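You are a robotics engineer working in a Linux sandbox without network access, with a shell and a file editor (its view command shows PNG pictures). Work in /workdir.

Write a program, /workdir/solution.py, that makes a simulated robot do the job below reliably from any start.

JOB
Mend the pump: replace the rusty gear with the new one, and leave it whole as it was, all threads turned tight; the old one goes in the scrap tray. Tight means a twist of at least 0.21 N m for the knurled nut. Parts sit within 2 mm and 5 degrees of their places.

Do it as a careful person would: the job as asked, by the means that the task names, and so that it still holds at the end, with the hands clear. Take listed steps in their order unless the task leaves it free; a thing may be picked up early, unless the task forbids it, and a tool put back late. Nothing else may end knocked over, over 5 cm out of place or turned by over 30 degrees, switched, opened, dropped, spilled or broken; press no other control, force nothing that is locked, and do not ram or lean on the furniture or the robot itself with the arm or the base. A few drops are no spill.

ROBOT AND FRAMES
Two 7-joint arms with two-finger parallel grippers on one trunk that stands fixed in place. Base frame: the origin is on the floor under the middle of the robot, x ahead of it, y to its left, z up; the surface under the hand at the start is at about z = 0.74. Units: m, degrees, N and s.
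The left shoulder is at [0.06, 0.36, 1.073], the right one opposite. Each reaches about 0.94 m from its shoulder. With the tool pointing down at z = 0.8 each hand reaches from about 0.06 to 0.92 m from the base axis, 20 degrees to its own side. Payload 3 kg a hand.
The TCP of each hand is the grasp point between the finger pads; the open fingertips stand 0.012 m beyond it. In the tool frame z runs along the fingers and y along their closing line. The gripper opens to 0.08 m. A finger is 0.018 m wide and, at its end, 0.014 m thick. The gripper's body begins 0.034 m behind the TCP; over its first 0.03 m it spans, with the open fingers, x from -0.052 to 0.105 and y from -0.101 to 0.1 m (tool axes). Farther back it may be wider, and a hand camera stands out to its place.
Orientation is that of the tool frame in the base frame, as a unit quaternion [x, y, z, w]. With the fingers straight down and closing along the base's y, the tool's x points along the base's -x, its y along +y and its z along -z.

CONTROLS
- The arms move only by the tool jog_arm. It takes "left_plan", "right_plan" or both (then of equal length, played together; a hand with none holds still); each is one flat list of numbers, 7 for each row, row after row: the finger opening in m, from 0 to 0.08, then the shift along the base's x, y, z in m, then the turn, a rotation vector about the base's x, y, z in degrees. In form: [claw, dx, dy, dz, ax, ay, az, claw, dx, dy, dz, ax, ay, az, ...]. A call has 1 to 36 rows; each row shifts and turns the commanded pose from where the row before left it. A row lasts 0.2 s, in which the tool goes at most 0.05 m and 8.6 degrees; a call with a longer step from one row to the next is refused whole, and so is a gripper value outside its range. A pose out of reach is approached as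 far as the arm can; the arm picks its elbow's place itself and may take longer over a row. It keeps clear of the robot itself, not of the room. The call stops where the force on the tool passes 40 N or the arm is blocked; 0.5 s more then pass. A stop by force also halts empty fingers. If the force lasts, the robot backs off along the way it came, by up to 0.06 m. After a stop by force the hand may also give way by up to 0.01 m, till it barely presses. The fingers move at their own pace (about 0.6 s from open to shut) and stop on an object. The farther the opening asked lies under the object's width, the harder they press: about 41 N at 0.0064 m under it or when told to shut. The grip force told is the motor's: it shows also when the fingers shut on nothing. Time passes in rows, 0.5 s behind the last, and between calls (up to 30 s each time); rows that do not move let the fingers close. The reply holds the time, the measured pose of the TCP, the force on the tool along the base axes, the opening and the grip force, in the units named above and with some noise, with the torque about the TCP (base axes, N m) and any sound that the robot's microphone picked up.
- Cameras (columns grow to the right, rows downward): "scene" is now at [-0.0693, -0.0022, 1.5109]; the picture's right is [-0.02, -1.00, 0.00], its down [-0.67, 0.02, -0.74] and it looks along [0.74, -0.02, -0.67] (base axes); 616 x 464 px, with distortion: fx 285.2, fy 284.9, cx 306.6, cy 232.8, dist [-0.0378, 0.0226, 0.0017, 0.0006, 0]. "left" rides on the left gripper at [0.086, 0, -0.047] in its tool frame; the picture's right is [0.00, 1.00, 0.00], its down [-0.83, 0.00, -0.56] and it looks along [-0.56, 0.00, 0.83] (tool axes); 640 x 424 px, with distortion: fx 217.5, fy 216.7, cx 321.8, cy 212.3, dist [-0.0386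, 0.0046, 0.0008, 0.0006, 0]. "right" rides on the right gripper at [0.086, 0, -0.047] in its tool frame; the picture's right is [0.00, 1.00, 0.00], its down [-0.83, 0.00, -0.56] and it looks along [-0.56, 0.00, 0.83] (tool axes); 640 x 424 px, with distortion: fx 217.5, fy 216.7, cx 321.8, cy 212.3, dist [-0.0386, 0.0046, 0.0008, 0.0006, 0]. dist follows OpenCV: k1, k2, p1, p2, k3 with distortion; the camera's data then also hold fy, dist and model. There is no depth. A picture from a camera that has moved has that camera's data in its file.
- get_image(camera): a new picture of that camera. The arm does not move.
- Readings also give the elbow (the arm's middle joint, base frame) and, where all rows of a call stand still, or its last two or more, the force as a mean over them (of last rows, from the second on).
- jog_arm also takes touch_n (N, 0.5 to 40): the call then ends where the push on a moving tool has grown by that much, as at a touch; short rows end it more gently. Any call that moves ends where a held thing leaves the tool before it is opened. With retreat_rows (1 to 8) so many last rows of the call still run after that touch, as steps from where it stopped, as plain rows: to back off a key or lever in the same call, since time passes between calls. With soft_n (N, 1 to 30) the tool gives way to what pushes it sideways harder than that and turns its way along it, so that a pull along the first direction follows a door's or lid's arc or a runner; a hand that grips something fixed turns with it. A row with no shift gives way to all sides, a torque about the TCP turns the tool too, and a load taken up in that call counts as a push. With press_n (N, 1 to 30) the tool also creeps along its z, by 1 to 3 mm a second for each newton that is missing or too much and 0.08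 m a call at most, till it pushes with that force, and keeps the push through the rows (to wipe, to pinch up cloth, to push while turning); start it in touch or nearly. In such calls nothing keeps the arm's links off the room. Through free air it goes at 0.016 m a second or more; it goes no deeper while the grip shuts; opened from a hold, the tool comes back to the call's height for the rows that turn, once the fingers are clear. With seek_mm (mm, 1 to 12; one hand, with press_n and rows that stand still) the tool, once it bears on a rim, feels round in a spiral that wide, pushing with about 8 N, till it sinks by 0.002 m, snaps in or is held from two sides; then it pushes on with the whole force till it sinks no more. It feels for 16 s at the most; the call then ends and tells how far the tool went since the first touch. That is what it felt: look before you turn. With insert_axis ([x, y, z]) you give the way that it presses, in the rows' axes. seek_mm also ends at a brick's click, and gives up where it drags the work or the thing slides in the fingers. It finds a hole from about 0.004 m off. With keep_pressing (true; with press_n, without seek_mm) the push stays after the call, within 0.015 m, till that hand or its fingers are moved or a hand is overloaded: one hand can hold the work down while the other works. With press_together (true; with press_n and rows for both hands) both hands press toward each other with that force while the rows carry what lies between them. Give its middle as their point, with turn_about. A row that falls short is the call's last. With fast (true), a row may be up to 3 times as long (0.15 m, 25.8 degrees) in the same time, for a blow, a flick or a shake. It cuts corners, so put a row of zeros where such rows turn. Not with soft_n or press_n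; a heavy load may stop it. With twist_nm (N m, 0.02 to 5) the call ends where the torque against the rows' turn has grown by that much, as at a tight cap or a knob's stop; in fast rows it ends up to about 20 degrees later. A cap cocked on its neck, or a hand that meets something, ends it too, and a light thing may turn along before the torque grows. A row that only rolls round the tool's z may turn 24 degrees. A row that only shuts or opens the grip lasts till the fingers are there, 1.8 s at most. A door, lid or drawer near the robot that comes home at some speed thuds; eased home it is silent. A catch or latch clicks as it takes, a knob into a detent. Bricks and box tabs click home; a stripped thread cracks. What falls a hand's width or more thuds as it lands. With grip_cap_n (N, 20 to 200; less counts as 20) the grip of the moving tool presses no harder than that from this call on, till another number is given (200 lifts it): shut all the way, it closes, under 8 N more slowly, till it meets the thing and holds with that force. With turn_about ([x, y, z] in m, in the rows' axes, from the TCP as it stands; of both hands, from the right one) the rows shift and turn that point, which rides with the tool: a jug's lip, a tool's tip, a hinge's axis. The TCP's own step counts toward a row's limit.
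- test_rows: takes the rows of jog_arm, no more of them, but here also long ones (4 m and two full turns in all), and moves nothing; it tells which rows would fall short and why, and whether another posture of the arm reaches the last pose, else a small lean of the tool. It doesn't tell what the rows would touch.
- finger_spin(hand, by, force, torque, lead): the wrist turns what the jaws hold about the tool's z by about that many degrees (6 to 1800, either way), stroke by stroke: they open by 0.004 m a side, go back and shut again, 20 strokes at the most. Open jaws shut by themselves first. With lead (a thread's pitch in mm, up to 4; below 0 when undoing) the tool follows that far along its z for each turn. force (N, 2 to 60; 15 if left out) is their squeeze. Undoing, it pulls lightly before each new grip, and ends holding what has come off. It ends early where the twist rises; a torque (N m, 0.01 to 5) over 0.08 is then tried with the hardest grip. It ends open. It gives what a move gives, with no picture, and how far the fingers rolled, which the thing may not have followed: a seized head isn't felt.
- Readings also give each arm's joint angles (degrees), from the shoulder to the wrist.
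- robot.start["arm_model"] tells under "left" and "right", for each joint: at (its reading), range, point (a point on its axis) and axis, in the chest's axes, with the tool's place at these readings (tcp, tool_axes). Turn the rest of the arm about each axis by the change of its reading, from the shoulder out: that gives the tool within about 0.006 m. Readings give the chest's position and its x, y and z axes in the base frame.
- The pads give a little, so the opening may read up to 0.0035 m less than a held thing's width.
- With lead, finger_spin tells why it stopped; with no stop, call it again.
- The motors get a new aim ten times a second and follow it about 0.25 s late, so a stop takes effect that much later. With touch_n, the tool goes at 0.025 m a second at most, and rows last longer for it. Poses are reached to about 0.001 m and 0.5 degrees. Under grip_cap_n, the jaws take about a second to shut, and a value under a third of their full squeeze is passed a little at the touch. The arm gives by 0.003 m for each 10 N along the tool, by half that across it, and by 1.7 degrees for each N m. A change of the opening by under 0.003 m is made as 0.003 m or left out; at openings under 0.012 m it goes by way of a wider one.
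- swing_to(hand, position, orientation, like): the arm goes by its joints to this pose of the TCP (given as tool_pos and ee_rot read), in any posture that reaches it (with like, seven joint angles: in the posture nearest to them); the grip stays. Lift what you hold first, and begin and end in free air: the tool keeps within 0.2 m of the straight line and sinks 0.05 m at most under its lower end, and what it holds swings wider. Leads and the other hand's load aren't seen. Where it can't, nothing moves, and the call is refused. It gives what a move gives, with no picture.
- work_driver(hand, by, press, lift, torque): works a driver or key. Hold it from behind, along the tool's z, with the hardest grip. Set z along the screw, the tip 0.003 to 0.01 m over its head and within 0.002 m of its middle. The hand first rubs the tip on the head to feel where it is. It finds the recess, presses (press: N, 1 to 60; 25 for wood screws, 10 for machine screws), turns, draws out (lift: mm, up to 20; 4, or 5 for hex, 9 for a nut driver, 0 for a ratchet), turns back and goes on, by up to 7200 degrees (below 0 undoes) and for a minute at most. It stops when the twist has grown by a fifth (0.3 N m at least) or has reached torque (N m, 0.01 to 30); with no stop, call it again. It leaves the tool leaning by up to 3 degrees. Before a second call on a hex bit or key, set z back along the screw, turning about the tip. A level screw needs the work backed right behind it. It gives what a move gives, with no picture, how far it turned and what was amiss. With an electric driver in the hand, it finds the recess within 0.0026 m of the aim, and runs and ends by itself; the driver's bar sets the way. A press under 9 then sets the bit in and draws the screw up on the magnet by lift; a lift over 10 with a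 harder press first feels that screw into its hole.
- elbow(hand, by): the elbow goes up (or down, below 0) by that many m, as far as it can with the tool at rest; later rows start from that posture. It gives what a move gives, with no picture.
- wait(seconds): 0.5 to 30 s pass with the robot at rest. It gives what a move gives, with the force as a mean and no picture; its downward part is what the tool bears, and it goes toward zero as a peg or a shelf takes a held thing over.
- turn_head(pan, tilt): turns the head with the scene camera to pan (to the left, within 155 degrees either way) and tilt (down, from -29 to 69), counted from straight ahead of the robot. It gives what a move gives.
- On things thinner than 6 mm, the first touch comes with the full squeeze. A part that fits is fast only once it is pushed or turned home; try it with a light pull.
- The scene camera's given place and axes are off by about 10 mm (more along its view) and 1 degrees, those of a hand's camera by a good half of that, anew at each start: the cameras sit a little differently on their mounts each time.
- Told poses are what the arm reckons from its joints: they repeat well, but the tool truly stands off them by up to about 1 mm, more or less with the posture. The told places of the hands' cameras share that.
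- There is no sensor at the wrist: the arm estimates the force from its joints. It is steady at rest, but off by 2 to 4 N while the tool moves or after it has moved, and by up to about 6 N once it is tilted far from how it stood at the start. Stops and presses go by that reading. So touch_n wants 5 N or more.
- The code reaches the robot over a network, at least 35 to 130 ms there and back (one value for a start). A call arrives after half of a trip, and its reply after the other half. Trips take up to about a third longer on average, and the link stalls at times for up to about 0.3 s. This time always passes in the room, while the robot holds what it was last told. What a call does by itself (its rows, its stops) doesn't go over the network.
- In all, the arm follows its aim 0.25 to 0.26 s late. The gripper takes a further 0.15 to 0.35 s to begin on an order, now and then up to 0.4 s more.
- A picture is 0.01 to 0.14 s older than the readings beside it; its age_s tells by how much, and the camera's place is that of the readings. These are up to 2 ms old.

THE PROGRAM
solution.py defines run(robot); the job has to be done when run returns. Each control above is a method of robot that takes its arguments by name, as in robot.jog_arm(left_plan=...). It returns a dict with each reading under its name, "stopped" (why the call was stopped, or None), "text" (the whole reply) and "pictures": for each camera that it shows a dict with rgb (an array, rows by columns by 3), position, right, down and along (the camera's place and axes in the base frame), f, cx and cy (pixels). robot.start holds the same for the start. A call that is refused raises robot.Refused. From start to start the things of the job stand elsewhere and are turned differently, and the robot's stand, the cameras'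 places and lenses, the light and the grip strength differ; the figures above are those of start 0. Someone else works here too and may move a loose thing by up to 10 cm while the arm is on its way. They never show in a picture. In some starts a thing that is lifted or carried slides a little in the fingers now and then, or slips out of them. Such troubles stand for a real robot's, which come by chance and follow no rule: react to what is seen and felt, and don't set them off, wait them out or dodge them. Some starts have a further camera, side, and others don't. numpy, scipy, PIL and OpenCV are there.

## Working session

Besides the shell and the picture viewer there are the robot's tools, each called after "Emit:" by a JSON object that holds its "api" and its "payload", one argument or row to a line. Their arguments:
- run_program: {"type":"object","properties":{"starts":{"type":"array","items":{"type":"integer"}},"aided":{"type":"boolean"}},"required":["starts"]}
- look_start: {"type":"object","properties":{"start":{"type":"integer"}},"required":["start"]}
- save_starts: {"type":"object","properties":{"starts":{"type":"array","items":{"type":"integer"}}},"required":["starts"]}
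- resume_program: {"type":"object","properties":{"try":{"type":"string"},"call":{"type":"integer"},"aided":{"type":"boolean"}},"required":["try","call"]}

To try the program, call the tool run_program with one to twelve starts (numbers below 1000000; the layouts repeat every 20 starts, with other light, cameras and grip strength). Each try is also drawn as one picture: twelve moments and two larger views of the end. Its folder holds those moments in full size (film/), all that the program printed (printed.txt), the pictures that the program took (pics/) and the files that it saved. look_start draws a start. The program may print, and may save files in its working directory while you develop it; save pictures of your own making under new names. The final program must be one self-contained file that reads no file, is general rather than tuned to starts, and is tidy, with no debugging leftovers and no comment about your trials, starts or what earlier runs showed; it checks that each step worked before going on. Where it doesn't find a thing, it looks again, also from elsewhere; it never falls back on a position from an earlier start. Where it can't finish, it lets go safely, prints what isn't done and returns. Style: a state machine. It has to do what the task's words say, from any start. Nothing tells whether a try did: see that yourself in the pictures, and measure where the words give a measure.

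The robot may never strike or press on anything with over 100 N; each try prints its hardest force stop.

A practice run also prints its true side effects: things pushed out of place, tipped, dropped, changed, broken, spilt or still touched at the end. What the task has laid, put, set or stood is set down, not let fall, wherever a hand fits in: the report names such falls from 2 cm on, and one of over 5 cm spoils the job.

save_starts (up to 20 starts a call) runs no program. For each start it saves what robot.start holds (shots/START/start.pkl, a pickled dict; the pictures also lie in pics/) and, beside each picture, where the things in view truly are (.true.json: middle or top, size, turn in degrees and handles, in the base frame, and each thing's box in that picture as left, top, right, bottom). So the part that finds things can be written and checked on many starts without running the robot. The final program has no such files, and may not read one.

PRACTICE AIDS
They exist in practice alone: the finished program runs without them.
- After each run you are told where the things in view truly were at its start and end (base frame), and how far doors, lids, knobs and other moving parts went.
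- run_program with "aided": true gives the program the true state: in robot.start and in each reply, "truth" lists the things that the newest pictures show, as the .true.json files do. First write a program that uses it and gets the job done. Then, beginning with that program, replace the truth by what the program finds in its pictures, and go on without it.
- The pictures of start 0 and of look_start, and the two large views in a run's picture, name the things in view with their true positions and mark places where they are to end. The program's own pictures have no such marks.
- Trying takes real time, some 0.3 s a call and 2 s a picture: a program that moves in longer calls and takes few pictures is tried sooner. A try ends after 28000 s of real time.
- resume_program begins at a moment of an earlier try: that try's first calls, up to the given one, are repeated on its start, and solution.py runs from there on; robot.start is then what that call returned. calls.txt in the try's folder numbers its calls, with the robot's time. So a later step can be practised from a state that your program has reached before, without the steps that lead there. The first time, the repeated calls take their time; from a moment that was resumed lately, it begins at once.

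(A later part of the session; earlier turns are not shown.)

```bash
cd /workdir && cat src/0_head.py src/a_geom.py src/b_models.py
```

```text
"""Mends the gear pump.

The nuts, the cover and the wear plate are taken off and parked on the table, the rusty gear goes
in the scrap tray, the new one in its pocket, and the pump is built up again and screwed tight.

Things are found by fitting their shapes to the edges in the hand cameras' pictures; the cameras
themselves are set right by the pump. The job is a state machine (class Job, at the end) that
looks at each part after every move, and chooses its next errand by what it has seen.
"""

import math
from contextlib import suppress
from enum import Enum, auto
from functools import cached_property

import cv2
import numpy as np
from numpy.linalg import norm
from scipy import ndimage
from scipy.optimize import least_squares, minimize
from scipy.spatial import ConvexHull, cKDTree
from scipy.spatial.transform import Rotation
# ----------------------------------------------------------------------------
# Poses (4 x 4 matrices; lengths in m, angles in degrees)
# ----------------------------------------------------------------------------

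MM = 0.001
UP = np.array([0.0, 0.0, 1.0])


def first(items):
    return items[0]


def shift(x=0.0, y=0.0, z=0.0):
    T = np.eye(4)
    T[:3, 3] = x, y, z
    return T


def turn(x=0.0, y=0.0, z=0.0):
    """The pose that turns by the rotation vector (x, y, z)."""
    T = np.eye(4)
    T[:3, :3] = cv2.Rodrigues(np.radians([x, y, z]))[0]
    return T


def inverse(T):
    I = np.eye(4)
    I[:3, :3] = T[:3, :3].T
    I[:3, 3] = -I[:3, :3] @ T[:3, 3]
    return I


def carry(T, points):
    return points @ T[:3, :3].T + T[:3, 3]


def placed(T, position):
    """T's orientation at another position."""
    return shift(*(np.asarray(position) - T[:3, 3])) @ T


def nudged(T, x):
    """T shifted by x[:3] and turned about its own origin by x[3:6], in the outer axes."""
    return placed(turn(*x[3:6]) @ T, T[:3, 3] + x[:3])


def rotation_vector(T):
    return Rotation.from_matrix(T[:3, :3]).as_rotvec(degrees=True)


def angle_between(a, b):
    cosine = np.dot(a, b) / max(norm(a) * norm(b), 1e-12)
    return math.degrees(math.acos(min(max(cosine, -1), 1)))


def bearing(v):
    return math.degrees(math.atan2(v[1], v[0]))


def wrapped(angle, period=360.0):
    return (angle + period / 2) % period - period / 2


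def tilt_of(T):
    return angle_between(T[:3, 2], UP)


def distance(A, B):
    return norm(A[:3, 3] - B[:3, 3])


def twist_between(A, B):
    return norm(rotation_vector(inverse(A) @ B))


def at_height(point, z):
    return np.array([point[0], point[1], z])


def level_with(T, z):
    return shift(z=z - T[2, 3]) @ T


def raised_to(T, z):
    return level_with(T, max(z, T[2, 3]))


def stance(position, yaw, lean=(0, 0)):
    """A tool pose: pointing down, turned by yaw, then leaning by a level rotation vector."""
    return shift(*position) @ turn(*lean) @ turn(z=yaw) @ np.diag([-1.0, 1, -1, 1])


def lean_of(tool):
    axis = np.array([tool[1, 2], -tool[0, 2]])
    return axis / max(norm(axis), 1e-9) * angle_between(tool[:3, 2], -UP)


# ----------------------------------------------------------------------------
# Shapes: convex prisms, with the edges that show in a picture
# ----------------------------------------------------------------------------

def circle(radius, x=0.0, y=0.0, corners=28):
    a = np.linspace(0, 2 * np.pi, corners, endpoint=False)
    return np.c_[x + radius * np.cos(a), y + radius * np.sin(a)]


def oblong(length, width, radius=0.0, x=0.0, y=0.0):
    """A rectangle with rounded corners."""
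    outline = []
    for k, (sx, sy) in enumerate(((1, 1), (-1, 1), (-1, -1), (1, -1))):
        for a in np.radians(90 * k + np.linspace(0, 90, 6 if radius else 1)):
            outline.append((x + sx * (length / 2 - radius) + radius * math.cos(a),
                            y + sy * (width / 2 - radius) + radius * math.sin(a)))
    return np.array(outline)


def along_outline(outline, spacing):
    """Evenly spaced points on a closed outline, and its direction at each."""
    steps = np.roll(outline, -1, axis=0) - outline
    ends = np.r_[0, np.cumsum(norm(steps, axis=1))]
    count = max(4, round(ends[-1] / spacing))
    s = (np.arange(count) + 0.5) * ends[-1] / count
    k = np.searchsorted(ends, s) - 1
    direction = steps[k] / norm(steps[k], axis=1)[:, None]
    return outline[k] + direction * (s - ends[k])[:, None], direction


class Shape:
    """A rigid shape. It is described in mm and kept in m.

    Each edge point has two normals; it shows where the eye is on the same side of both.
    """

    def __init__(self, spacing):
        self.spacing = spacing
        self.normals, self.offsets, self.first_face = np.zeros((0, 3)), np.zeros(0), []
        self.points, self.tangents = np.zeros((0, 3)), np.zeros((0, 3))
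        self.facing = np.zeros((0, 2, 3))
        self.skin = np.zeros((0, 3))
        self.radius, self.middle = 0.0, np.zeros(3)

    def _edge(self, points, tangents, facing, frame):
        axes = frame[:3, :3].T
        self.points = np.r_[self.points, carry(frame, points * MM)]
        self.tangents = np.r_[self.tangents, tangents @ axes * self.spacing * MM]
        self.facing = np.r_[self.facing, np.broadcast_to(facing, (len(points), 2, 3)) @ axes]
        return self

    def _faces(self, normals, offsets, first_face):
        self.first_face += [len(self.offsets) + k for k in first_face]
        self.normals, self.offsets = np.r_[self.normals, normals], np.r_[self.offsets, offsets]

    def _cover(self, points):
        self.skin = np.r_[self.skin, points]
        self.radius = norm(self.skin, axis=1).max()
        self.middle = (self.skin.min(0) + self.skin.max(0)) / 2
        return self

    def join(self, other, x, z):
        """Adds another shape, shifted along x and z."""
        by = np.array([x, 0, z]) * MM
        self._faces(other.normals, other.offsets + other.normals @ by, other.first_face)
        self._edge((other.points + by) / MM, other.tangents / (self.spacing * MM), other.facing, np.eye(4))
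        return self._cover(other.skin + by)

    def curve(self, outline, z, side=0, frame=np.eye(4), where=None):
        """A closed edge at height z. Side 1 keeps its near side alone, -1 its far side."""
        p, t = along_outline(outline, self.spacing)
        if where:
            p, t = p[where(p)], t[where(p)]
        t = np.c_[t, np.zeros(len(t))]
        facing = np.stack([side * np.cross(t, UP), np.tile(UP, (len(t), 1))], 1)
        return self._edge(np.c_[p, np.full(len(p), z)], t, facing, frame)

    def line(self, a, b, frame=np.eye(4), facing=0.0):
        a, b = np.array(a, float), np.array(b, float)
        count = max(1, round(norm(b - a) / self.spacing))
        points = a + np.outer((np.arange(count) + 0.5) / count, b - a)
        return self._edge(points, np.tile((b - a) / norm(b - a), (count, 1)), facing, frame)

    def prism(self, outline, low, high, edges="", frame=np.eye(4)):
        """A solid over a convex, anticlockwise outline, with the edges that are named."""
        steps = np.roll(outline, -1, axis=0) - outline
        out = np.c_[steps[:, 1], -steps[:, 0], 0 * steps[:, 0]] / norm(steps, axis=1)[:, None]
        normals = np.r_[out, [UP, -UP]] @ frame[:3, :3].T
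        offsets = np.r_[(out[:, :2] * outline).sum(1), high, -low] * MM + normals @ frame[:3, 3]
        self._faces(normals, offsets, [0])
        if "top" in edges:
            self.curve(outline, high, frame=frame)
        if "bottom" in edges:
            self.curve(outline, low, frame=frame)
        if "sides" in edges:
            for k, corner in enumerate(outline):
                self.line((*corner, low), (*corner, high), frame, (out[k - 1], -out[k]))
        gap = 3 * self.spacing
        rim, middle = along_outline(outline, gap)[0], outline.mean(0)
        rings = max(1, round(norm(rim - middle, axis=1).min() / gap))
        layers = [(rim, z) for z in np.linspace(low, high, 2 + int((high - low) / gap))]
        layers += [(middle + (rim - middle) * k / rings, z)
                   for k in range(1, rings) for z in (low, high)]
        skin = np.concatenate([np.c_[ring, np.full(len(ring), z)] for ring, z in layers])
        return self._cover(carry(frame, skin * MM))

    def distances(self, points, widened=0.0):
        """How far points (in the shape's frame) lie outside it at least; below 0 inside."""
        beyond = points @ self.normals.T - self.offsets - widened * norm(self.normals[:, :2], axis=1)
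        return np.maximum.reduceat(beyond, self.first_face, axis=1).min(1)

    @cached_property
    def corners(self):
        return self.skin[ConvexHull(self.skin).vertices]

    def hides(self, points, eye):
        """Which of the points (in the shape's frame) it hides from the eye."""
        hidden = np.zeros(len(points), bool)
        rays = points - eye
        near = norm(np.cross(rays, eye), axis=1) < self.radius * norm(rays, axis=1)
        if near.any():
            offsets = self.offsets - 0.4 * MM
            at_point = (points[near] @ self.normals.T - offsets).astype(np.float32)
            at_eye = (self.normals @ eye - offsets).astype(np.float32)
            crossing = at_point / (at_point - at_eye + 1e-12)
            enters = np.where(at_point > 0, np.where(at_eye > 0, 2, crossing), 0)
            leaves = np.where((at_point <= 0) & (at_eye > 0), crossing, 1)
            hidden[near] = (np.maximum.reduceat(enters, self.first_face, axis=1)
                            < np.minimum.reduceat(leaves, self.first_face, axis=1)).any(1)
        return hidden

    def edges_from(self, eye):
        """The indices of the edge points that show from the eye (in the shape's frame)."""
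        sides = (self.facing * (eye - self.points)[:, None]).sum(2)
        shown = np.flatnonzero(sides[:, 0] * sides[:, 1] >= 0)
        return shown[~self.hides(self.points[shown], eye)]
# ----------------------------------------------------------------------------
# The things of the job. Each has its origin at its foot and z up;
# the pump's x runs along it, toward the drive gear.
# ----------------------------------------------------------------------------

TEETH = 13
TOOTH = 360 / TEETH
STUD_X, GEAR_X = 58.0, 19.5
GEAR_Z, PLATE_Z, COVER_Z, NUT_Z = 19.0, 54.0, 62.0, 76.0
PITCH, THREAD = 1.25 * MM, 8 * MM
FLANGE = oblong(140, 58, 16)


def polar(corners):
    r, a = np.array(corners).T
    return np.c_[r * np.cos(np.radians(a)), r * np.sin(np.radians(a))]


def with_shaft(shape, top):
    shape.prism(circle(7, corners=20), 34.3, top - 1.2, "sides")
    return shape.curve(circle(7), top - 1.2, 1).curve(circle(5.8), top, -1)


def gear_shape(top):
    """A gear with a tooth on its x axis, a short stub below and a shaft up to `top`."""
    flank = [(15.8, 5.0), (18.0, 7.7), (20.3, 5.7), (22.45, 1.4)]
    tooth = [(r, -a) for r, a in flank] + flank[::-1]
    outline = polar([(r, a + k * TOOTH) for k in range(TEETH) for r, a in tooth])
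    shape = Shape(1.3).prism(circle(15.8, corners=TEETH), 14.7, 34.3)
    shape.curve(outline, 14.7).curve(outline, 34.3)
    shape.prism(circle(7, corners=20), 1, 14.7, "bottom sides")
    for k in range(TEETH):
        solid = polar([(15, -6), (18.3, -7.5), (22.45, 0), (18.3, 7.5), (15, 6)])
        shape.prism(solid, 14.7, 34.3, "sides", turn(z=k * TOOTH))
    return with_shaft(shape, top)


def casing_shape():
    shape = Shape(2.5).prism(oblong(200.6, 104.5, 6.5), 0, 8.5, "top bottom sides")
    shape.prism(FLANGE, 8.5, 52.4, "bottom sides").curve(FLANGE, 52.4, 1).curve(FLANGE, 53.9, -1)
    for x in (-1, 1):
        shape.prism(circle(3.9, x * STUD_X, corners=12), 54, 85.4, "sides")
        shape.curve(circle(3, x * STUD_X), 85.4)
        shape.curve(circle(23.1, x * GEAR_X, corners=60), 53.6, where=lambda p: p[:, 0] * x > 1)
        port = shift(z=31.4 * MM) @ turn(x=90 * x)
        shape.prism(circle(10.4, corners=16), 29, 41.9, "top", port)
        for y in (-1, 1):
            shape.prism(circle(6.4, x * 86, y * 39, corners=12), 8.5, 12.3, "top")
    return shape


def plate_shape():
    shape = Shape(2.5).prism(FLANGE, 0.5, 7.7, "top bottom sides")
    for x in (-1, 1):
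        shape.curve(circle(5.4, x * STUD_X), 7.8).curve(circle(8.1, x * GEAR_X), 7.8)
    return shape


def cover_shape():
    shape = Shape(2.5).prism(FLANGE, 0.9, 13, "top bottom sides").curve(circle(7.3, GEAR_X), 20)
    for x in (-1, 1):
        shape.prism(circle(13.8, x * GEAR_X), 13.3, 19.8, "top bottom sides")
        shape.curve(circle(4.2, x * STUD_X), 13.7).curve(circle(4.2, x * STUD_X), 0.2)
        shape.curve(circle(7.3, x * GEAR_X), 0.2)
    return shape


def nut_shape():
    shape = Shape(1.3).prism(circle(8), 0.3, 19, "bottom sides")
    shape.prism(circle(13.9), 19, 31.2, "bottom sides").curve(circle(4.3), 31.8)
    return shape.curve(circle(13.75), 31.3, 1).curve(circle(13.3), 32, -1).curve(circle(4.3), 0.2)


def tray_shape():
    rim = oblong(149.5, 119.5, 9)
    shape = Shape(3.0).prism(rim, 0, 4, "bottom").curve(rim, 29)
    for x, y, length, width in ((73, 0, 4, 110), (-73, 0, 4, 110), (0, 58, 140, 4), (0, -58, 140, 4)):
        shape.prism(oblong(length, width, x=x, y=y), 4, 30)
    return shape


CASING, PLATE, COVER, NUT, TRAY = casing_shape(), plate_shape(), cover_shape(), nut_shape(), tray_shape()
GEAR, DRIVE_GEAR, SHAFT = gear_shape(55), gear_shape(79), with_shaft(Shape(1.3), 79)
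PUMP = (Shape(2.5).join(CASING, 0, 0).join(SHAFT, GEAR_X, GEAR_Z).join(PLATE, 0, PLATE_Z)
        .join(COVER, 0, COVER_Z).join(NUT, -STUD_X, NUT_Z).join(NUT, STUD_X, NUT_Z))
BASE, BODY = Shape(2.5).prism(oblong(200, 104), 0, 8.5), Shape(2.5).prism(FLANGE, 8.5, 54)
BLOCK = Shape(3.0).prism(oblong(82, 64), 0, 24, "top bottom sides").curve(circle(8), 24)

# The hand, in the tool frame; a finger is given from its pad's face outward.
FINGERTIP = 12 * MM
FINGER = Shape(6.0).prism(oblong(18, 14, y=7), -6, 12).prism(
    np.array([(7, -5), (7, -36), (27, -36), (27, -24), (14, -5)], float), -10.5, 10.5,
    frame=turn(y=90) @ turn(z=90))
PALM = (Shape(12.0).prism(oblong(60, 202), -105, -34).prism(oblong(144, 50, x=18), -100, -38)
        .prism(oblong(20, 50, x=98), -100, -48)
        .prism(circle(85, corners=8), -145, -105).prism(circle(55, corners=8), -260, -145))
PALM_FRONT = Shape(12.0).prism(oblong(44, 202), -105, -33)
WRIST = Shape(15.0).prism(circle(65, corners=8), -65, 65)


def pad_edges(side):
    """The outline of a finger's dark pad, by which the camera is set right."""
    shape = Shape(0.8)
    for a, b in (((8.87, 1.5, 9.84), (8.87, 8, 9.84)), ((8.87, 9.34, 8.5), (8.87, 9.43, -5)),
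                 ((6, 8.37, -5.44), (-8, 8.37, -5.44)), ((-8.54, 2, -5.44), (-8.54, 8, -5.44))):
        shape.line(np.multiply(a, (1, side, 1)), np.multiply(b, (1, side, 1)))
    return shape


PAD_EDGES = {side: pad_edges(side) for side in (1, -1)}


def fingers(tool, gap):
    return [(FINGER, tool @ turn(z=a) @ shift(y=gap / 2)) for a in (0, 180)]
```

```bash
cd /workdir && cat src/c_fit.py src/d_table.py
```

```text
# ----------------------------------------------------------------------------
# Pictures, and fitting shapes to their edges
# ----------------------------------------------------------------------------

def camera_pose(picture):
    T = shift(*picture["position"])
    axes = np.c_[picture["right"], picture["down"], picture["along"]]
    T[:3, :3] = Rotation.from_matrix(axes).as_matrix()
    return T


class Mount:
    """A hand's camera: its pose in the tool frame, the table's hue in it, and how clear it is."""

    def __init__(self, told):
        self.told, self.pose = told, told
        self.grey, self.clarity = np.zeros(2), 1.0


class View:
    """A picture of a hand camera, with the hand's pose and opening."""

    def __init__(self, picture, mount, position, gap):
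        self.mount, self.gap = mount, gap
        self.tool = placed(camera_pose(picture) @ inverse(mount.told), position)
        self.focal = np.array([picture["f"], picture.get("fy", picture["f"])])
        self.centre = np.array([picture["cx"], picture["cy"]])
        self.dist = np.array(picture.get("dist", np.zeros(5)), float)
        self.rgb = np.asarray(picture["rgb"], np.float32)
        self.size = np.array(self.rgb.shape[1::-1])
        smooth = cv2.GaussianBlur(self.rgb, (0, 0), 0.7) / np.median(self.rgb)
        gx, gy = (cv2.Scharr(smooth, cv2.CV_32F, *d, scale=1 / 32) for d in ((1, 0), (0, 1)))
        self.tensor = np.dstack([(gx * gx - gy * gy).mean(2), (2 * gx * gy).mean(2)])
        self.clear_edge = 0.015 + 2.0 * math.sqrt(np.median(norm(self.tensor, axis=2)))

    @property
    def camera(self):
        return self.tool @ self.mount.pose

    @property
    def hand(self):
        return [(PALM_FRONT, self.tool), *fingers(self.tool, self.gap)]

    @cached_property
    def crests(self):
        """For edges of eight directions: how much more a pixel is on one than its neighbours."""
        maps = []
        for a in np.arange(8) * np.pi / 4:
            square = np.maximum(self.tensor @ np.float32([math.cos(a), math.sin(a)]), 0)
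            edge = square / (square + self.clear_edge ** 2)
            maps.append(cv2.GaussianBlur(edge, (0, 0), 0.6) - cv2.GaussianBlur(edge, (0, 0), 3.5))
        return np.pad(np.array(maps), ((0, 0), (1, 1), (1, 1)))

    @cached_property
    def raw_hue(self):
        """Redness and blueness, as logarithms."""
        r, g, b = np.log(cv2.GaussianBlur(self.rgb, (0, 0), 1.3) + 4).transpose(2, 0, 1)
        return np.dstack([r - g, b - g])

    def hue_within(self, hue, tolerance):
        return norm(self.raw_hue - self.mount.grey - hue, axis=2) < tolerance

    @cached_property
    def bare(self):
        """The pixels that show the bare table: wide, even stretches of its hue."""
        light = np.log(cv2.GaussianBlur(self.rgb.mean(2), (0, 0), 1.3) + 4)
        even = np.hypot(*np.gradient(light)) < 0.022
        even = ndimage.binary_opening(even & self.hue_within((0, 0), 0.04), iterations=2)
        labels = ndimage.label(even)[0]
        return even & (np.bincount(labels.ravel()) > 2500)[labels]

    def project(self, points):
        """The pixels of points that are given in the camera's frame."""
        p = np.clip(points[..., :2] / np.maximum(points[..., 2:], 1e-3), -2.5, 2.5)
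        k1, k2, p1, p2, k3 = self.dist
        x, y = p[..., 0], p[..., 1]
        r2 = x * x + y * y
        scale = 1 + r2 * (k1 + r2 * (k2 + r2 * k3))
        return np.stack([x * scale + 2 * p1 * x * y + p2 * (r2 + 2 * x * x),
                         y * scale + 2 * p2 * x * y + p1 * (r2 + 2 * y * y)],
                        -1) * self.focal + self.centre

    def pixels(self, points):
        return self.project(carry(inverse(self.camera), points))

    def on_level(self, pixel, z):
        """Where the ray through a pixel meets the level z."""
        K = np.diag([*self.focal, 1.0])
        K[:2, 2] = self.centre
        ray = self.camera[:3, :3] @ [*cv2.undistortPoints(np.array(pixel, float), K, self.dist).flat, 1]
        return self.camera[:3, 3] + ray * (z - self.camera[2, 3]) / min(ray[2], -1e-3)

    def inside(self, pixels, border=4):
        return ((pixels > border) & (pixels < self.size - 1 - border)).all(-1)

    def sees(self, points, blockers=()):
        """Which of the points lie in the picture, not behind a blocker."""
        seen = self.inside(self.pixels(points))
        for shape, T in blockers:
            back = inverse(T)
            seen[seen] = ~shape.hides(carry(back, points[seen]), carry(back, self.camera[:3, 3]))
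        return seen

    def silhouette(self, shape, pose):
        """A mask of the pixels within a shape's convex outline."""
        outline = cv2.convexHull((self.pixels(carry(pose, shape.corners)) * 8).astype(np.int32))
        return cv2.fillConvexPoly(np.zeros(self.size[::-1], np.uint8), outline, 1, shift=3)

    def contrast(self, pixels, normals):
        """The picture's slope at pixels[i, j] across an edge with the normal normals[i]."""
        a, b = cv2.remap(self.tensor, pixels.astype(np.float32), None, cv2.INTER_CUBIC).T
        nx, ny = normals.T
        across = (a * (nx * nx - ny * ny) + b * 2 * nx * ny).T
        return np.sqrt(np.maximum(across, 0)) / self.clear_edge


class Trace:
    """The edge points of a shape that should show in a view, as they lie in the picture."""

    def __init__(self, view, shape, pose, blockers=()):
        to_camera = inverse(view.camera) @ pose
        shown = shape.edges_from(inverse(to_camera)[:3, 3])
        shown = shown[view.sees(carry(pose, shape.points[shown]), blockers)]
        self.view, self.points = view, shape.points[shown]
        self.pixels = view.project(carry(to_camera, self.points))
        steps = view.project(carry(to_camera, self.points + 0.1 * shape.tangents[shown]))
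        steps = (steps - self.pixels) * 10
        length = norm(steps, axis=1) + 1e-9
        self.normals = np.c_[steps[:, 1], -steps[:, 0]] / length[:, None]
        self.weights = np.minimum(length, 3.0)

    def profile(self, offsets):
        if not len(self.points):
            return np.zeros((0, len(offsets)))
        return self.view.contrast(
            self.pixels[:, None] + offsets[:, None] * self.normals[:, None], self.normals)

    def snap(self, reach):
        """The nearest clear edge to each point within reach (pixels), and how sure it is."""
        offsets = np.arange(-reach - 1, reach + 1.01, 0.5)
        slope = self.profile(offsets)
        left, middle, right = slope[:, :-2], slope[:, 1:-1], slope[:, 2:]
        merit = ((middle >= left) & (middle > right)) * middle / (middle + 1.5)
        merit = merit * np.exp(-0.5 * (offsets[1:-1] / reach) ** 2)
        best = np.arange(len(slope)), merit.argmax(1)
        a, b, c = left[best], middle[best], right[best]
        offset = offsets[1:-1][best[1]] + 0.25 * (a - c) / np.minimum(a - 2 * b + c, -1e-6)
        sureness = (merit[best] > 0) * b * b / (b * b + 1)
        return self.pixels + np.clip(offset, -9, 9)[:, None] * self.normals, sureness

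    def slid(self, shifts):
        """How well the edges fall on the picture's after each of the shifts (pixels)."""
        every = 1 + len(self.points) // 250
        x, y = (self.pixels[::every, None] + shifts + 1.5).astype(np.int32).transpose(2, 0, 1)
        nx, ny = self.normals[::every].T
        direction = np.round(np.arctan2(ny, nx) * 8 / np.pi).astype(int)[:, None] % 8
        width, height = self.view.size
        found = self.view.crests[direction, y.clip(0, height + 1), x.clip(0, width + 1)]
        return every * self.weights[::every] @ found


def fit(scene, x, spread, reaches=(5, 3, 2, 1.5)):
    """Refines x so that the edges of scene(x) fall on the pictures' edges.

    scene(x) lists (view, shape, pose, blockers); spread is how far each of x may be off.
    """
    x, spread = np.array(x, float), np.array(spread, float)
    start = x.copy()
    for reach in reaches:
        traces = [Trace(*item) for item in scene(x)]
        snaps = [trace.snap(reach) for trace in traces]
        weights = np.concatenate([t.weights * s[1] for t, s in zip(traces, snaps)]) / 3

        def misses(at):
            return np.concatenate([
                ((view.project(carry(inverse(view.camera) @ pose, trace.points)) - snap[0])
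                 * trace.normals).sum(1)
                for (view, _, pose, _), trace, snap in zip(scene(at), traces, snaps)])

        miss = misses(x)
        slopes = np.array([(misses(x + 1e-3 * step) - miss) * 1e3 for step in np.diag(spread)]).T
        step = np.zeros(len(x))
        for _ in range(5):
            w = weights / (1 + ((miss + slopes @ step) / (0.35 * reach)) ** 2) ** 2
            step = -np.linalg.solve(slopes.T * w @ slopes + np.eye(len(x)),
                                    slopes.T * w @ miss + (x - start) / spread)
        x = x + step * spread
    scene(x)
    return x


def refined(views, shape, pose, spread, blockers=(), pivot=None):
    """The pose fitted to the views; spread is along and about the pivot's axes."""
    if pivot is None:
        pivot = shift(*carry(pose, shape.middle))
    local = inverse(pivot) @ pose

    def moved(x):
        return pivot @ nudged(np.eye(4), x) @ local

    return moved(fit(lambda x: [(view, shape, moved(x), [*view.hand, *blockers]) for view in views],
                     np.zeros(6), spread, (4, 3, 2, 1.5)))


def agreement(views, shape, pose, blockers=()):
    """How well the views bear a shape's edges out: about 0 by chance, 1 at best."""
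    traces = [Trace(view, shape, pose, [*view.hand, *blockers]) for view in views]
    length = sum(trace.weights.sum() * trace.view.mount.clarity for trace in traces)
    return sum(trace.slid(np.zeros((1, 2)))[0] for trace in traces) / (0.45 * length + 10)


def search(views, shape, poses, reach, axes=np.eye(3)[:2], blockers=()):
    """Slides each pose along two axes, by up to reach. Returns the poses, the likeliest first."""
    blockers = [[*view.hand, *blockers] for view in views]
    middle = carry(poses[0], shape.middle)
    slopes = [(view.pixels(middle + 1e-3 * axes) - view.pixels(middle)) * 1e3 for view in views]
    step = 1.3 / max(norm(slope, axis=1).max() for slope in slopes)
    grid = np.mgrid[-reach:reach:step, -reach:reach:step].reshape(2, -1).T
    grid = grid[norm(grid, axis=1) < reach]
    found = []
    for pose in poses:
        scores = sum(Trace(view, shape, pose, hiding).slid(grid @ slope)
                     for view, slope, hiding in zip(views, slopes, blockers))
        found.append((scores.max(), shift(*grid[scores.argmax()] @ axes) @ pose))
    return sorted(found, key=first, reverse=True)


def best_fits(views, shape, poses, reach, spread, blockers=(), count=6):
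    """The likeliest poses near the given ones, each unlike the others, fitted to the views."""
    leaders = []
    for _, pose in search(views, shape, poses, reach, blockers=blockers):
        if len(leaders) < count and all(twist_between(pose, other) > 28 for other in leaders):
            leaders.append(pose)
    return [refined(views, shape, pose, spread, blockers) for pose in leaders]


def covering(views, evidence, shape, pose, freedom):
    """Moves a shape to where its silhouettes cover most of the evidence.

    `freedom` lists the ways in which it may move: 0 to 2 along the axes, 3 to 5 about them.
    """
    ways = np.diag([MM, MM, MM, 1, 1, 1])[list(freedom)]

    def loss(x):
        return -sum(cv2.sumElems(cv2.copyTo(weights, view.silhouette(shape, nudged(pose, x @ ways))))[0]
                    for view, weights in zip(views, evidence))

    x = np.zeros(len(ways))
    for size in (20, 8):
        simplex = x + size * np.eye(len(x) + 1, len(x), -1)
        x = minimize(loss, x, method="Nelder-Mead",
                     options=dict(initial_simplex=simplex, xatol=0.4, fatol=20, maxfev=400)).x
    return nudged(pose, x @ ways)


def pads_in(view):
    """The scene of a view's own finger pads."""
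    return [(view, shape, view.tool @ shift(y=side * view.gap / 2), ())
            for side, shape in PAD_EDGES.items()]


def mount_by_pads(view):
    """Moves the view's camera mount to where the open fingers show."""
    mount, pixels = view.mount, np.mgrid[-45:46, -45:46].reshape(2, -1).T
    found = []
    for farther in np.arange(0.84, 1.17, 0.02):
        mount.pose = placed(mount.told, farther * mount.told[:3, 3])
        scores = sum(Trace(*item).slid(pixels) for item in pads_in(view))
        depth = inverse(mount.pose)[2, 3]
        found.append((scores.max(), mount.pose @ shift(*-pixels[scores.argmax()] / view.focal * depth)))
    start = max(found, key=first)[1]

    def scene(x):
        mount.pose = nudged(start, x)
        return pads_in(view)

    fit(scene, np.zeros(6), [0.005] * 3 + [0.4] * 3, (4, 3, 2, 1.5))
# ----------------------------------------------------------------------------
# The table top
# ----------------------------------------------------------------------------

CELL = 0.004


def cells_round(middle, reach):
    """A level grid of points."""
    x, y = np.mgrid[-reach:reach:CELL, -reach:reach:CELL]
    return np.dstack([x, y, 0 * x]) + middle


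def sampled(view, image, cells, on_ray=(), in_front=()):
    """An image's values at the cells, and whether each is in view, clear of two sets of solids."""
    points = cells.reshape(-1, 3)
    seen = view.sees(1.5 * points - 0.5 * view.camera[:3, 3], [*view.hand, *on_ray])
    seen &= view.sees(points, in_front)
    seen = ndimage.binary_erosion(seen.reshape(cells.shape[:2]), iterations=2)
    pixels = view.pixels(cells).astype(np.float32)
    return seen * cv2.remap(image.astype(np.float32), pixels, None, cv2.INTER_LINEAR), seen


def spots(views, masks, cells, size, on_ray=(), in_front=()):
    """The cells at which the masks show a patch of about this size, the clearest first."""
    marks, seen = np.sum([sampled(view, mask, cells, on_ray, in_front)
                          for view, mask in zip(views, masks)], axis=0)
    likeness = (marks / np.maximum(seen, 1)) ** 2
    patch = (ndimage.gaussian_filter(likeness, 0.25 * size / CELL)
             - ndimage.gaussian_filter(likeness, 0.8 * size / CELL))
    peaks = (patch == ndimage.maximum_filter(patch, round(size / CELL))) & (patch > 0.17)
    return list(cells[peaks][np.argsort(-patch[peaks])])


class TableMap:
    """Where the table is bare, and where something that isn't known may stand."""

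    def __init__(self, middle):
        self.cells = cells_round(middle, 0.7)
        self.z, self.central = middle[2], norm(self.cells - middle, axis=2) < 0.3
        self.bare, self.covered, self.behind_known = np.zeros((3, *self.cells.shape[:2]), bool)
        self.room, self.bank = np.zeros(self.bare.shape), np.zeros((0, 3))

    def add(self, view, known):
        in_view = sampled(view, view.bare, self.cells)[1]
        bare, seen = sampled(view, view.bare, self.cells, known)
        sharp = norm(self.cells - view.camera[:3, 3], axis=2) < 0.7
        self.bare |= (bare > 0.5) & sharp
        self.covered |= (bare <= 0.5) & seen & sharp
        self.behind_known |= in_view & ~seen
        # A stretch of the table's hue is something else if it is small, or far from the middle.
        pieces = ndimage.label(~ndimage.binary_opening(~self.bare, np.ones((5, 5))))[0]
        large = np.bincount(pieces.ravel())[pieces] > 800
        free = (pieces > 0) & large & np.isin(pieces, pieces[self.central])
        self.room = ndimage.distance_transform_edt(free) * CELL
        # What is not known, beyond the table's near edge, counts as a steep bank.
        unknown = ~free & (self.covered | ~self.behind_known) & np.maximum.accumulate(free, axis=0)
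        unknown = ndimage.binary_opening(unknown & ~self.footprints(known), np.ones((5, 5)))
        height = np.minimum(2 * ndimage.distance_transform_edt(unknown) * CELL, 0.27)
        self.bank = (self.cells + height[..., None] * UP)[::3, ::3][unknown[::3, ::3]]

    def index(self, points):
        return np.round((points[..., :2] - self.cells[0, 0, :2]) / CELL).astype(np.int32)

    def footprints(self, solids):
        mask = np.zeros(self.bare.shape, np.uint8)
        for shape, T in solids:
            cv2.fillConvexPoly(mask, cv2.convexHull(self.index(carry(T, shape.corners))[:, ::-1].copy()), 1)
        return mask > 0

    def room_at(self, points):
        """How far the bare table reaches round each of the points."""
        return self.room[tuple(self.index(points).clip(0, len(self.room) - 1).T)]
```

```bash
cd /workdir && cat src/e_things.py src/f_hand.py
```

```text
# ----------------------------------------------------------------------------
# Things: how they look, how they may lie, and how they can be gripped
# ----------------------------------------------------------------------------

# Hues are redness and blueness against the table's, with a tolerance.
STEEL, TEAL, BRASS = ((0, 0), 0.1), ((-0.6, -0.06), 0.36), ((0.3, -0.8), 0.4)
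RUST, RED, WOOD = ((0.42, -0.2), 0.28), ((1.1, -0.1), 0.5), ((0.25, -0.47), 0.17)

# How far a fit may move a thing along and about the axes.
ON_A_LEVEL, ANY_WAY = (0.004, 0.004, 1e-5, 0.01, 0.01, 4), (0.004, 0.004, 0.003, 3, 3, 6)
# The same for a thing in the fingers, in the tool's axes.
SNUGLY = (MM, 0.5 * MM, MM, 0.1, 0.05, 2)
SLID, SWUNG = (0.003, MM, 0.003, 0.1, 0.05, 2), (0.003, MM, 0.003, 0.1, 4, 2)


class Thing:
    """A loose thing.

    `rests` are the tilts that it can lie at, `steps` those from which it settles to a lower rest.
    `period` is its symmetry.
    """

    rests, steps = (0,), ()
    berth = None    # where it is best parked

    def __init__(self, name, shape, size, look, period, seat=None):
        self.name, self.shape, self.size, self.look, self.period = name, shape, size * MM, look, period
        self.pose = self.seat = seat

    @property
    def middle(self):
        return carry(self.pose, self.shape.middle)

    @property
    def on_pump(self):
        """Whether it is in or over its seat."""
        return self.pose is not None and norm((self.pose - self.seat)[:2, 3]) < 8 * MM

    @property
    def seated(self):
        return self.on_pump and self.matches(self.pose, self.seat)

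    @property
    def entry(self):
        """The pose to which it goes down by itself."""
        return self.seat

    def matches(self, pose, wanted):
        miss = (pose - wanted)[:3, 3]
        return norm(miss[:2]) < 2 * MM and abs(miss[2]) < 1.3 * MM and self.askew(pose, wanted) < 3

    def askew(self, pose, wanted):
        return twist_between(pose, wanted)

    def alike(self, pose):
        """The poses that are as good as this one."""
        return [pose]

    def spun(self, pose):
        """The poses that it may have been turned to by a touch."""
        return [pose @ turn(z=a) for a in (0, -3, 3)]

    def perches(self):
        """The poses in which it may sit in its seat, or part of the way in."""
        return [pose @ shift(z=z * MM) for pose in self.spun(self.seat) for z in range(0, 36, 2)]

    def may_enter(self, grip):
        """Whether it can be put in its seat from this pose in the tool frame."""
        return True

    def resembles(self, other):
        """Whether another thing has about its hue."""
        return norm(np.subtract(self.look[0], other.look[0])) < self.look[1] + 0.1

    def mask(self, view):
        return view.hue_within(*self.look) & ~view.bare

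    def likeness(self, views, pose, blockers):
        """How well the views show it at this pose, by its edges and its hue."""
        skin, hits = carry(pose, self.shape.skin), []
        for view in views:
            x, y = view.pixels(skin[view.sees(skin, [*view.hand, *blockers])]).astype(int).T
            hits.extend(view.hue_within(*self.look)[y, x])
        share, enough = sum(hits) / (len(hits) + 1), 0.7 if self.look is STEEL else 0.4
        return agreement(views, self.shape, pose, blockers) * min(1, share / enough)

    def fits(self, views, poses, reach, blockers):
        """The likeliest poses near the given ones."""
        return best_fits(views, self.shape, poses, reach, ANY_WAY, blockers)

    def checked(self, view, blockers):
        """Its pose, moved a little on its level to where a view shows it."""
        return best_fits([view], self.shape, [self.pose], 0.006, ON_A_LEVEL, blockers)[0]

    def lying(self, point, yaw, tilt=0.0, spin=0.0):
        """Its pose at rest on a level, with its middle above a point of that level."""
        T = turn(z=yaw) @ turn(y=tilt) @ turn(z=spin)
        lowest = carry(T, self.shape.skin)[:, 2].min() if tilt else 0
        return placed(T, point - [*carry(T, self.shape.middle)[:2], lowest])

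    def rest_poses(self, point):
        poses = []
        for tilt in self.rests:
            yaws = np.arange(0, 360, 12.0) if tilt % 180 else np.arange(0, self.period, 5.0)
            poses += [self.lying(point, yaw, tilt, self.period / 2) for yaw in yaws]
        return poses

    def tumbled(self, views, points, pump):
        """Sets of poses at any tilt near points of the levels that it may have fallen on."""
        return []

    def set_poses(self, tilt, grip):
        """The poses in which a hand with this grip may set it down, with its middle over the origin."""
        spin = 90 - bearing(grip[1, :3])
        return [self.lying(np.zeros(3), yaw, tilt, spin + flip)
                for flip in ((0, 180) if tilt else (0,)) for yaw in np.arange(0, 360, 30.0)]


class Box(Thing):
    """The tray or the block. Its edges are soft, so it is known by the patch of its hue."""

    def evidence(self, view, blockers):
        """For each pixel: 1 if it has the hue, 0 if it may be hidden, else -1."""
        hidden = np.any([view.silhouette(shape, T) for shape, T in [*view.hand, *blockers]], axis=0)
        return np.where(self.mask(view), 1, hidden - 1).astype(np.float32)

    def likeness(self, views, pose, blockers):
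        hits = misses = 0
        for view in views:
            evidence, inside = self.evidence(view, blockers), view.silhouette(self.shape, pose)
            border = cv2.dilate(inside, np.ones((25, 25))) > inside
            hits += (evidence[inside > 0] > 0).sum()
            misses += (evidence[inside > 0] < 0).sum() + (evidence[border] > 0).sum()
        return (hits / (hits + misses + 50)) ** 3

    def fits(self, views, poses, reach, blockers):
        evidence = [self.evidence(view, blockers) for view in views]
        return [covering(views, evidence, self.shape, pose, (0, 1, 5)) for pose in poses[::9]]

    def checked(self, view, blockers):
        return self.pose


class Grasp:
    """A way to take a thing: the tool in the thing's frame, and the width that it closes on."""

    def __init__(self, tool, width, slack, drawback):
        self.tool, self.drawback = tool, drawback
        self.width, self.opening = width * MM, (width + slack) * MM


class Flange(Thing):
    """The cover or the wear plate, taken across its width."""

    def __init__(self, name, shape, look, period, seat, grip_height, rests):
        super().__init__(name, shape, 80, look, period, seat)
        self.grip_height, self.rests = grip_height, rests

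    def grasps(self):
        return [Grasp(stance((x * MM, 0, (self.grip_height + higher) * MM), yaw), 58, slack,
                      abs(x) + 30 * higher)
                for x in (0, -20, 20, -40, 40) for yaw in (0, 180) for higher, slack in ((0, 20), (2, 10))]

    def tumbled(self, views, points, pump):
        evidence = []
        for view in views:
            mask, body = self.mask(view), view.silhouette(BODY, pump) > 0
            on_body = np.where(mask, 0.15 if self.look is TEAL else 1, -0.4)
            evidence.append(np.where(body, on_body, 2 * mask - 1).astype(np.float32))
        ways = [turn(z=yaw) @ turn(x=tilt) for yaw in range(0, self.period, 180) for tilt in self.rests]
        middle = shift(*self.shape.middle)
        ways = [middle @ way @ turn(z=a) @ inverse(middle) for way in ways for a in (0, -2, 2)]
        for point in points:
            for yaw in range(0, 180, 45):
                pose = covering(views, evidence, self.shape, self.lying(point, yaw), range(6))
                yield [pose @ way for way in ways], 0.008


class Round(Thing):
    """A gear or a nut, taken across its axis, with the closing line level if that is in reach."""

    def holds(self, slant):
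        """Height, width and slack of its grips, for a tool at this angle to its axis."""
        raise NotImplementedError

    def askew(self, pose, wanted):
        return angle_between(pose[:3, 2], wanted[:3, 2])

    def tumbled(self, views, points, pump):
        tilts = [(yaw, tilt) for tilt in range(6, 180, 12)
                 for yaw in np.arange(0, 360, 12 / math.sin(math.radians(tilt)))]
        for point in points:
            yield [self.lying(point, yaw, tilt, spin) for yaw, tilt in tilts for spin in self.spins], 0.025

    def grasps(self):
        axis = self.pose[:3, 2]
        if norm(axis[:2]) < 0.15:
            ways = [(yaw, 0) for yaw in range(0, 360, 15)]
        else:
            ways = [(bearing(axis) + yaw, roll) for yaw in (0, 180) for roll in (0, -16, 16)]
        found = []
        for yaw, roll in ways:
            for lean in np.arange(-55, 56, 5.0) if axis[2] < 0.99 else np.arange(-50, 51, 10.0):
                tool = turn(z=roll) @ inverse(self.pose) @ stance((0, 0, 0), yaw) @ turn(y=lean)
                slant = angle_between(tool[:3, 2], -UP)
                for back in (0,) if slant <= 30 else (3.5, 7):
                    found += [Grasp(placed(tool, height * MM * UP) @ shift(z=-back * MM), width, slack,
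                                    abs(lean) + slant + 8 * abs(roll) + 50 * (back > 5))
                              for height, width, slack in self.holds(slant)]
        return found


class Gear(Round):
    rests, spins = (0, 43, 90, 127, 180), (0, TOOTH / 2)
    wheel = shift(z=24.5 * MM)

    def __init__(self, name, look, seat):
        super().__init__(name, GEAR, 45, look, TOOTH, seat)

    def holds(self, slant):
        a = math.radians(slant)
        clear_of_wheel = 36.8 + (12 - 3.5 * (slant > 30)) * math.cos(a) + 9 * math.sin(a)
        by_shaft = [(clear_of_wheel, 14, 16)] if slant <= 90 else []
        by_wheel = [(24.5, 44, 16)] if tilt_of(self.pose) > 20 else []
        return by_shaft + by_wheel

    def likeness(self, views, pose, blockers):
        """A gear on its side shows only some of its edges: its faces are in the shade."""
        return super().likeness(views, pose, blockers) * (1.45 if 25 < tilt_of(pose) < 155 else 1)

    def fits(self, views, poses, reach, blockers):
        """A gear on its side looks much the same end for end, so it is tried both ways."""
        found = super().fits(views, poses, reach, blockers)
        flip = self.wheel @ turn(x=180) @ inverse(self.wheel)
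        return found + [pose @ flip for pose in found if abs(tilt_of(pose) - 90) < 20]

    def alike(self, pose):
        return [pose @ turn(z=k * TOOTH) for k in range(TEETH)]

    def spun(self, pose):
        return [pose @ turn(z=a * TOOTH / 7) for a in range(-3, 4)]

    def perches(self):
        """It may also hang askew in the mouth of its pocket, or lie across it."""
        ways = [(z, tilt, yaw) for z in (12, 17, 22) for tilt in (10, 19, 28) for yaw in range(0, 360, 20)]
        ways += [(18, tilt, yaw) for tilt in range(42, 175, 12) for yaw in range(0, 360, 12)]
        return super().perches() + [
            self.seat @ shift(z=z * MM) @ self.wheel @ turn(z=yaw) @ turn(y=tilt) @ turn(z=spin)
            @ inverse(self.wheel) for z, tilt, yaw in ways for spin in self.spins]

    def may_enter(self, grip):
        """Its teeth and its axis are known well enough only if it was taken upright, from above."""
        return tilt_of(self.pose) < 10 and angle_between(grip[:3, 2], -UP) < 24


class Nut(Round):
    rests, steps, spins = (0, 73, 90, 180), (112,), (0,)

    def __init__(self, name, seat):
        super().__init__(name, NUT, 28, STEEL, 5.0, seat)
        self.tight, self.jammed = True, False

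    @property
    def entry(self):
        return self.seat @ shift(z=THREAD)

    def upright_on_stud(self):
        """Its pose, set right on the stud's axis."""
        height = np.clip((self.pose - self.seat)[2, 3], 0, THREAD + 3 * MM)
        return self.seat @ shift(z=height) @ turn(z=bearing(self.pose[:3, 0]) - bearing(self.seat[:3, 0]))

    def holds(self, slant):
        return [(23.5, 28, 11)] + ([(5.5, 16, 20)] if slant > 110 else [])

    def alike(self, pose):
        return [pose @ turn(z=a) for a in np.arange(0, 360, 15.0)]

    def spun(self, pose):
        return [pose]

    def may_enter(self, grip):
        return norm(grip[:2, 3]) < 0.012 and angle_between(grip[:3, 2], -UP) < 6
# ----------------------------------------------------------------------------
# A hand
# ----------------------------------------------------------------------------

OPEN = 0.08
SWING = 7.2     # degrees a row
MOST_LEAN = 58


class Trouble(Exception):
    """A step did not go as it should."""


class OutOfReach(Trouble):
    """The arm did not get to where it was sent."""


def eased(length):
    """The shares of a way, row by row, that is `length` rows long at full pace."""
    count = 1
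    while True:
        pace = np.minimum(np.minimum(np.arange(count) + 1, count - np.arange(count)), 3) / 3
        if pace.sum() >= length:
            return np.cumsum(pace) / pace.sum()
        count += 1


class Hand:
    """An arm with its gripper and camera.

    `aim` is where the tool was last sent, `came_from` where it set out from, and `offset` how far
    it stands off the pose that it tells.
    """

    def __init__(self, robot, name):
        self.robot, self.name, self.readings = robot, name, robot.start
        model = robot.start["arm_model"][name]
        self.shoulder = robot.start["chest position"] + np.dot(model["point"][0], robot.start["chest axes"])
        rolls = -np.dot(model["axis"][6], model["tool_axes"][2]) * np.array(model["range"][6])
        self.mid_roll, self.roll_span = rolls.mean(), np.ptp(rolls) / 2 - 9
        self.mount = Mount(inverse(self.told) @ camera_pose(self.picture()))
        self.aim, self.offset, self.claw = self.told, np.zeros(3), OPEN
        self.came_from = self.aim
        self.load = self.grip = None

    def reading(self, key):
        return self.readings[f"{self.name}_{key}"]

    @property
    def gap(self):
        return self.reading("finger_gap")

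    @property
    def told(self):
        T = shift(*self.reading("tool_pos"))
        T[:3, :3] = Rotation.from_quat(self.reading("ee_rot")).as_matrix()
        return T

    @property
    def pose(self):
        return shift(*self.offset) @ self.told

    def correct(self, error, views):
        """Takes note that the tool truly stands, and stood in the views, so much farther on."""
        self.offset, self.aim = self.offset + error, shift(*error) @ self.aim
        for view in views:
            view.tool = shift(*error) @ view.tool

    def picture(self):
        return self.robot.get_image(camera=self.name)["pictures"][self.name]

    def look(self):
        return View(self.picture(), self.mount, self.pose[:3, 3], self.gap)

    # What the arm can do

    def mid_yaw(self, position):
        return bearing(position - self.shoulder) + self.mid_roll

    def yaws(self, position, step):
        """The yaws that the wrist can take at a position."""
        count = round(2 * self.roll_span / step) + 1
        return self.mid_yaw(position) + np.linspace(1 - self.roll_span, self.roll_span - 1, count)

    def yaw_of(self, tool):
        """The yaw of a tool pose, counted the way the wrist has to roll to it."""
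        middle = self.mid_yaw(tool[:3, 3])
        return middle + wrapped(bearing(-(turn(*-lean_of(tool)) @ tool)[:3, 0]) - middle)

    def wrist(self, tool):
        along = tool[:3, 2]
        back = tool[:3, 3] - 0.21 * along
        inward = self.shoulder - back
        inward -= along * (inward @ along)
        return back + 0.088 * inward / norm(inward)

    def reaches(self, tool):
        lean = norm(lean_of(tool))
        return (lean < MOST_LEAN and 0.27 < norm(self.wrist(tool) - self.shoulder) < 0.705
                and abs(self.yaw_of(tool) - self.mid_yaw(tool[:3, 3])) < self.roll_span - lean / 2)

    def parts(self, tool, gap):
        """The hand's solids at a pose, each with the room that it needs at its sides."""
        return [(PALM, tool, 6 * MM), *[(*finger, 3 * MM) for finger in fingers(tool, gap)],
                (WRIST, shift(*self.wrist(tool)), 0)]

    def fits(self, tool, gap, obstacles, margin=0.0):
        """Whether the hand can be at a pose with an opening."""
        return self.reaches(tool) and obstacles.leave_room(self.parts(tool, gap), margin)

    def way(self, start, end, step=0.04, swing=SWING):
        """The poses, row by row, of a straight move."""
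        a, b = (np.r_[T[:3, 3], self.yaw_of(T), lean_of(T)] for T in (start, end))
        length = max(norm((b - a)[:3]) / step, norm((b - a)[3:]) / swing)
        return [stance(c[:3], c[3], c[4:]) for c in a + np.outer(eased(length), b - a)]

    def path(self, poses, **pace):
        """The poses, row by row, from the aim through these, with a rest at each."""
        return [pose for start, end in zip([self.aim, *poses], poses)
                for pose in (*self.way(start, end, **pace), end)]

    def rows(self, path):
        return [[self.claw, *(b - a)[:3, 3], *rotation_vector(b @ inverse(a))]
                for a, b in zip([self.aim, *path], path)]

    def plan(self, rows):
        return {f"{self.name}_plan": [float(number) for row in rows for number in row]}

    def can_pass(self, *poses):
        rows = self.rows(self.path(poses, step=1.0, swing=100.0))
        return "fall short" not in self.robot.test_rows(**self.plan(rows))["text"]

    # Moves

    def jog(self, rows, **stops):
        """Plays rows. Returns whether they ran to their end, and not to one of the stops."""
        self.came_from = self.pose
        for k in range(0, len(rows), 36):
            self.readings = self.robot.jog_arm(**self.plan(rows[k:k + 36]), **stops)
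            why = self.readings["stopped"]
            if why:
                self.aim = self.pose
                if "asked" in why or ("touch_n" in stops and "force" in why):
                    return False
                raise Trouble(f"the {self.name} hand {why}")
        return True

    def follow(self, path, **stops):
        rows, self.aim = self.rows(path), path[-1]
        return self.jog(rows, **stops)

    def move(self, *poses, step=0.04, swing=SWING, **stops):
        """Leads the tool through the poses. Returns whether it got there without a stop."""
        return self.follow(self.path(poses, step=step, swing=swing), **stops)

    def go_along(self, path):
        """Follows a path through free air, and makes sure of being at its end."""
        end = path[-1]
        for _ in range(2):
            self.follow(path)
            if distance(self.pose, end) < 2.5 * MM and twist_between(self.pose, end) < 1.2:
                return
            self.aim = self.pose
            if distance(self.pose, end) > 0.015:
                break
            path = self.path([end], step=0.015)
        raise OutOfReach(f"the {self.name} hand does not get where it is sent")

    @property
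    def is_wound_up(self):
        """Whether the upper arm has rolled so far that joints may come to their ends."""
        return abs(self.reading("joint angles")[2]) > 60

    def unwind(self, tool):
        """Swings the arm to a pose in free air, in the posture that it had at first."""
        self.readings = self.robot.swing_to(
            hand=self.name, position=tool[:3, 3].tolist(),
            orientation=Rotation.from_matrix(tool[:3, :3]).as_quat().tolist(),
            like=[float(angle) for angle in self.robot.start[f"{self.name}_joint angles"]])
        self.aim = self.pose

    def go(self, *poses, **pace):
        self.go_along(self.path(poses, **pace))

    def settle(self):
        """Takes up the last bit by which the arm misses its aim."""
        for _ in range(4):
            miss = (self.pose - self.aim)[:3, 3]
            if norm(miss[:2]) < 0.4 * MM and abs(miss[2]) < 0.8 * MM:
                break
            self.jog([[self.claw, *-0.7 * miss, 0, 0, 0]])

    def seek(self):
        """Presses the load down and feels round for its hole. Returns whether it sank."""
        height = self.pose[2, 3]
        still = [[self.claw] + [0] * 6] * 2
        self.readings = self.robot.jog_arm(
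            **self.plan(still), press_n=12, seek_mm=3, insert_axis=[0, 0, -1])
        self.aim = self.pose
        return self.pose[2, 3] < height - 1.5 * MM

    def set_fingers(self, *openings):
        """Takes the fingers through the openings; a jolt on the way is no reason to give up."""
        self.claw, rows = openings[-1], [[opening] + [0] * 6 for opening in openings]
        try:
            self.jog(rows)
        except Trouble:
            self.jog(rows)

    def let_go(self, opening):
        """Takes the push off what is held, and opens."""
        self.load = None
        if distance(self.pose, self.aim) > 0.7 * MM:
            self.move(self.pose)
        self.set_fingers(opening)
```

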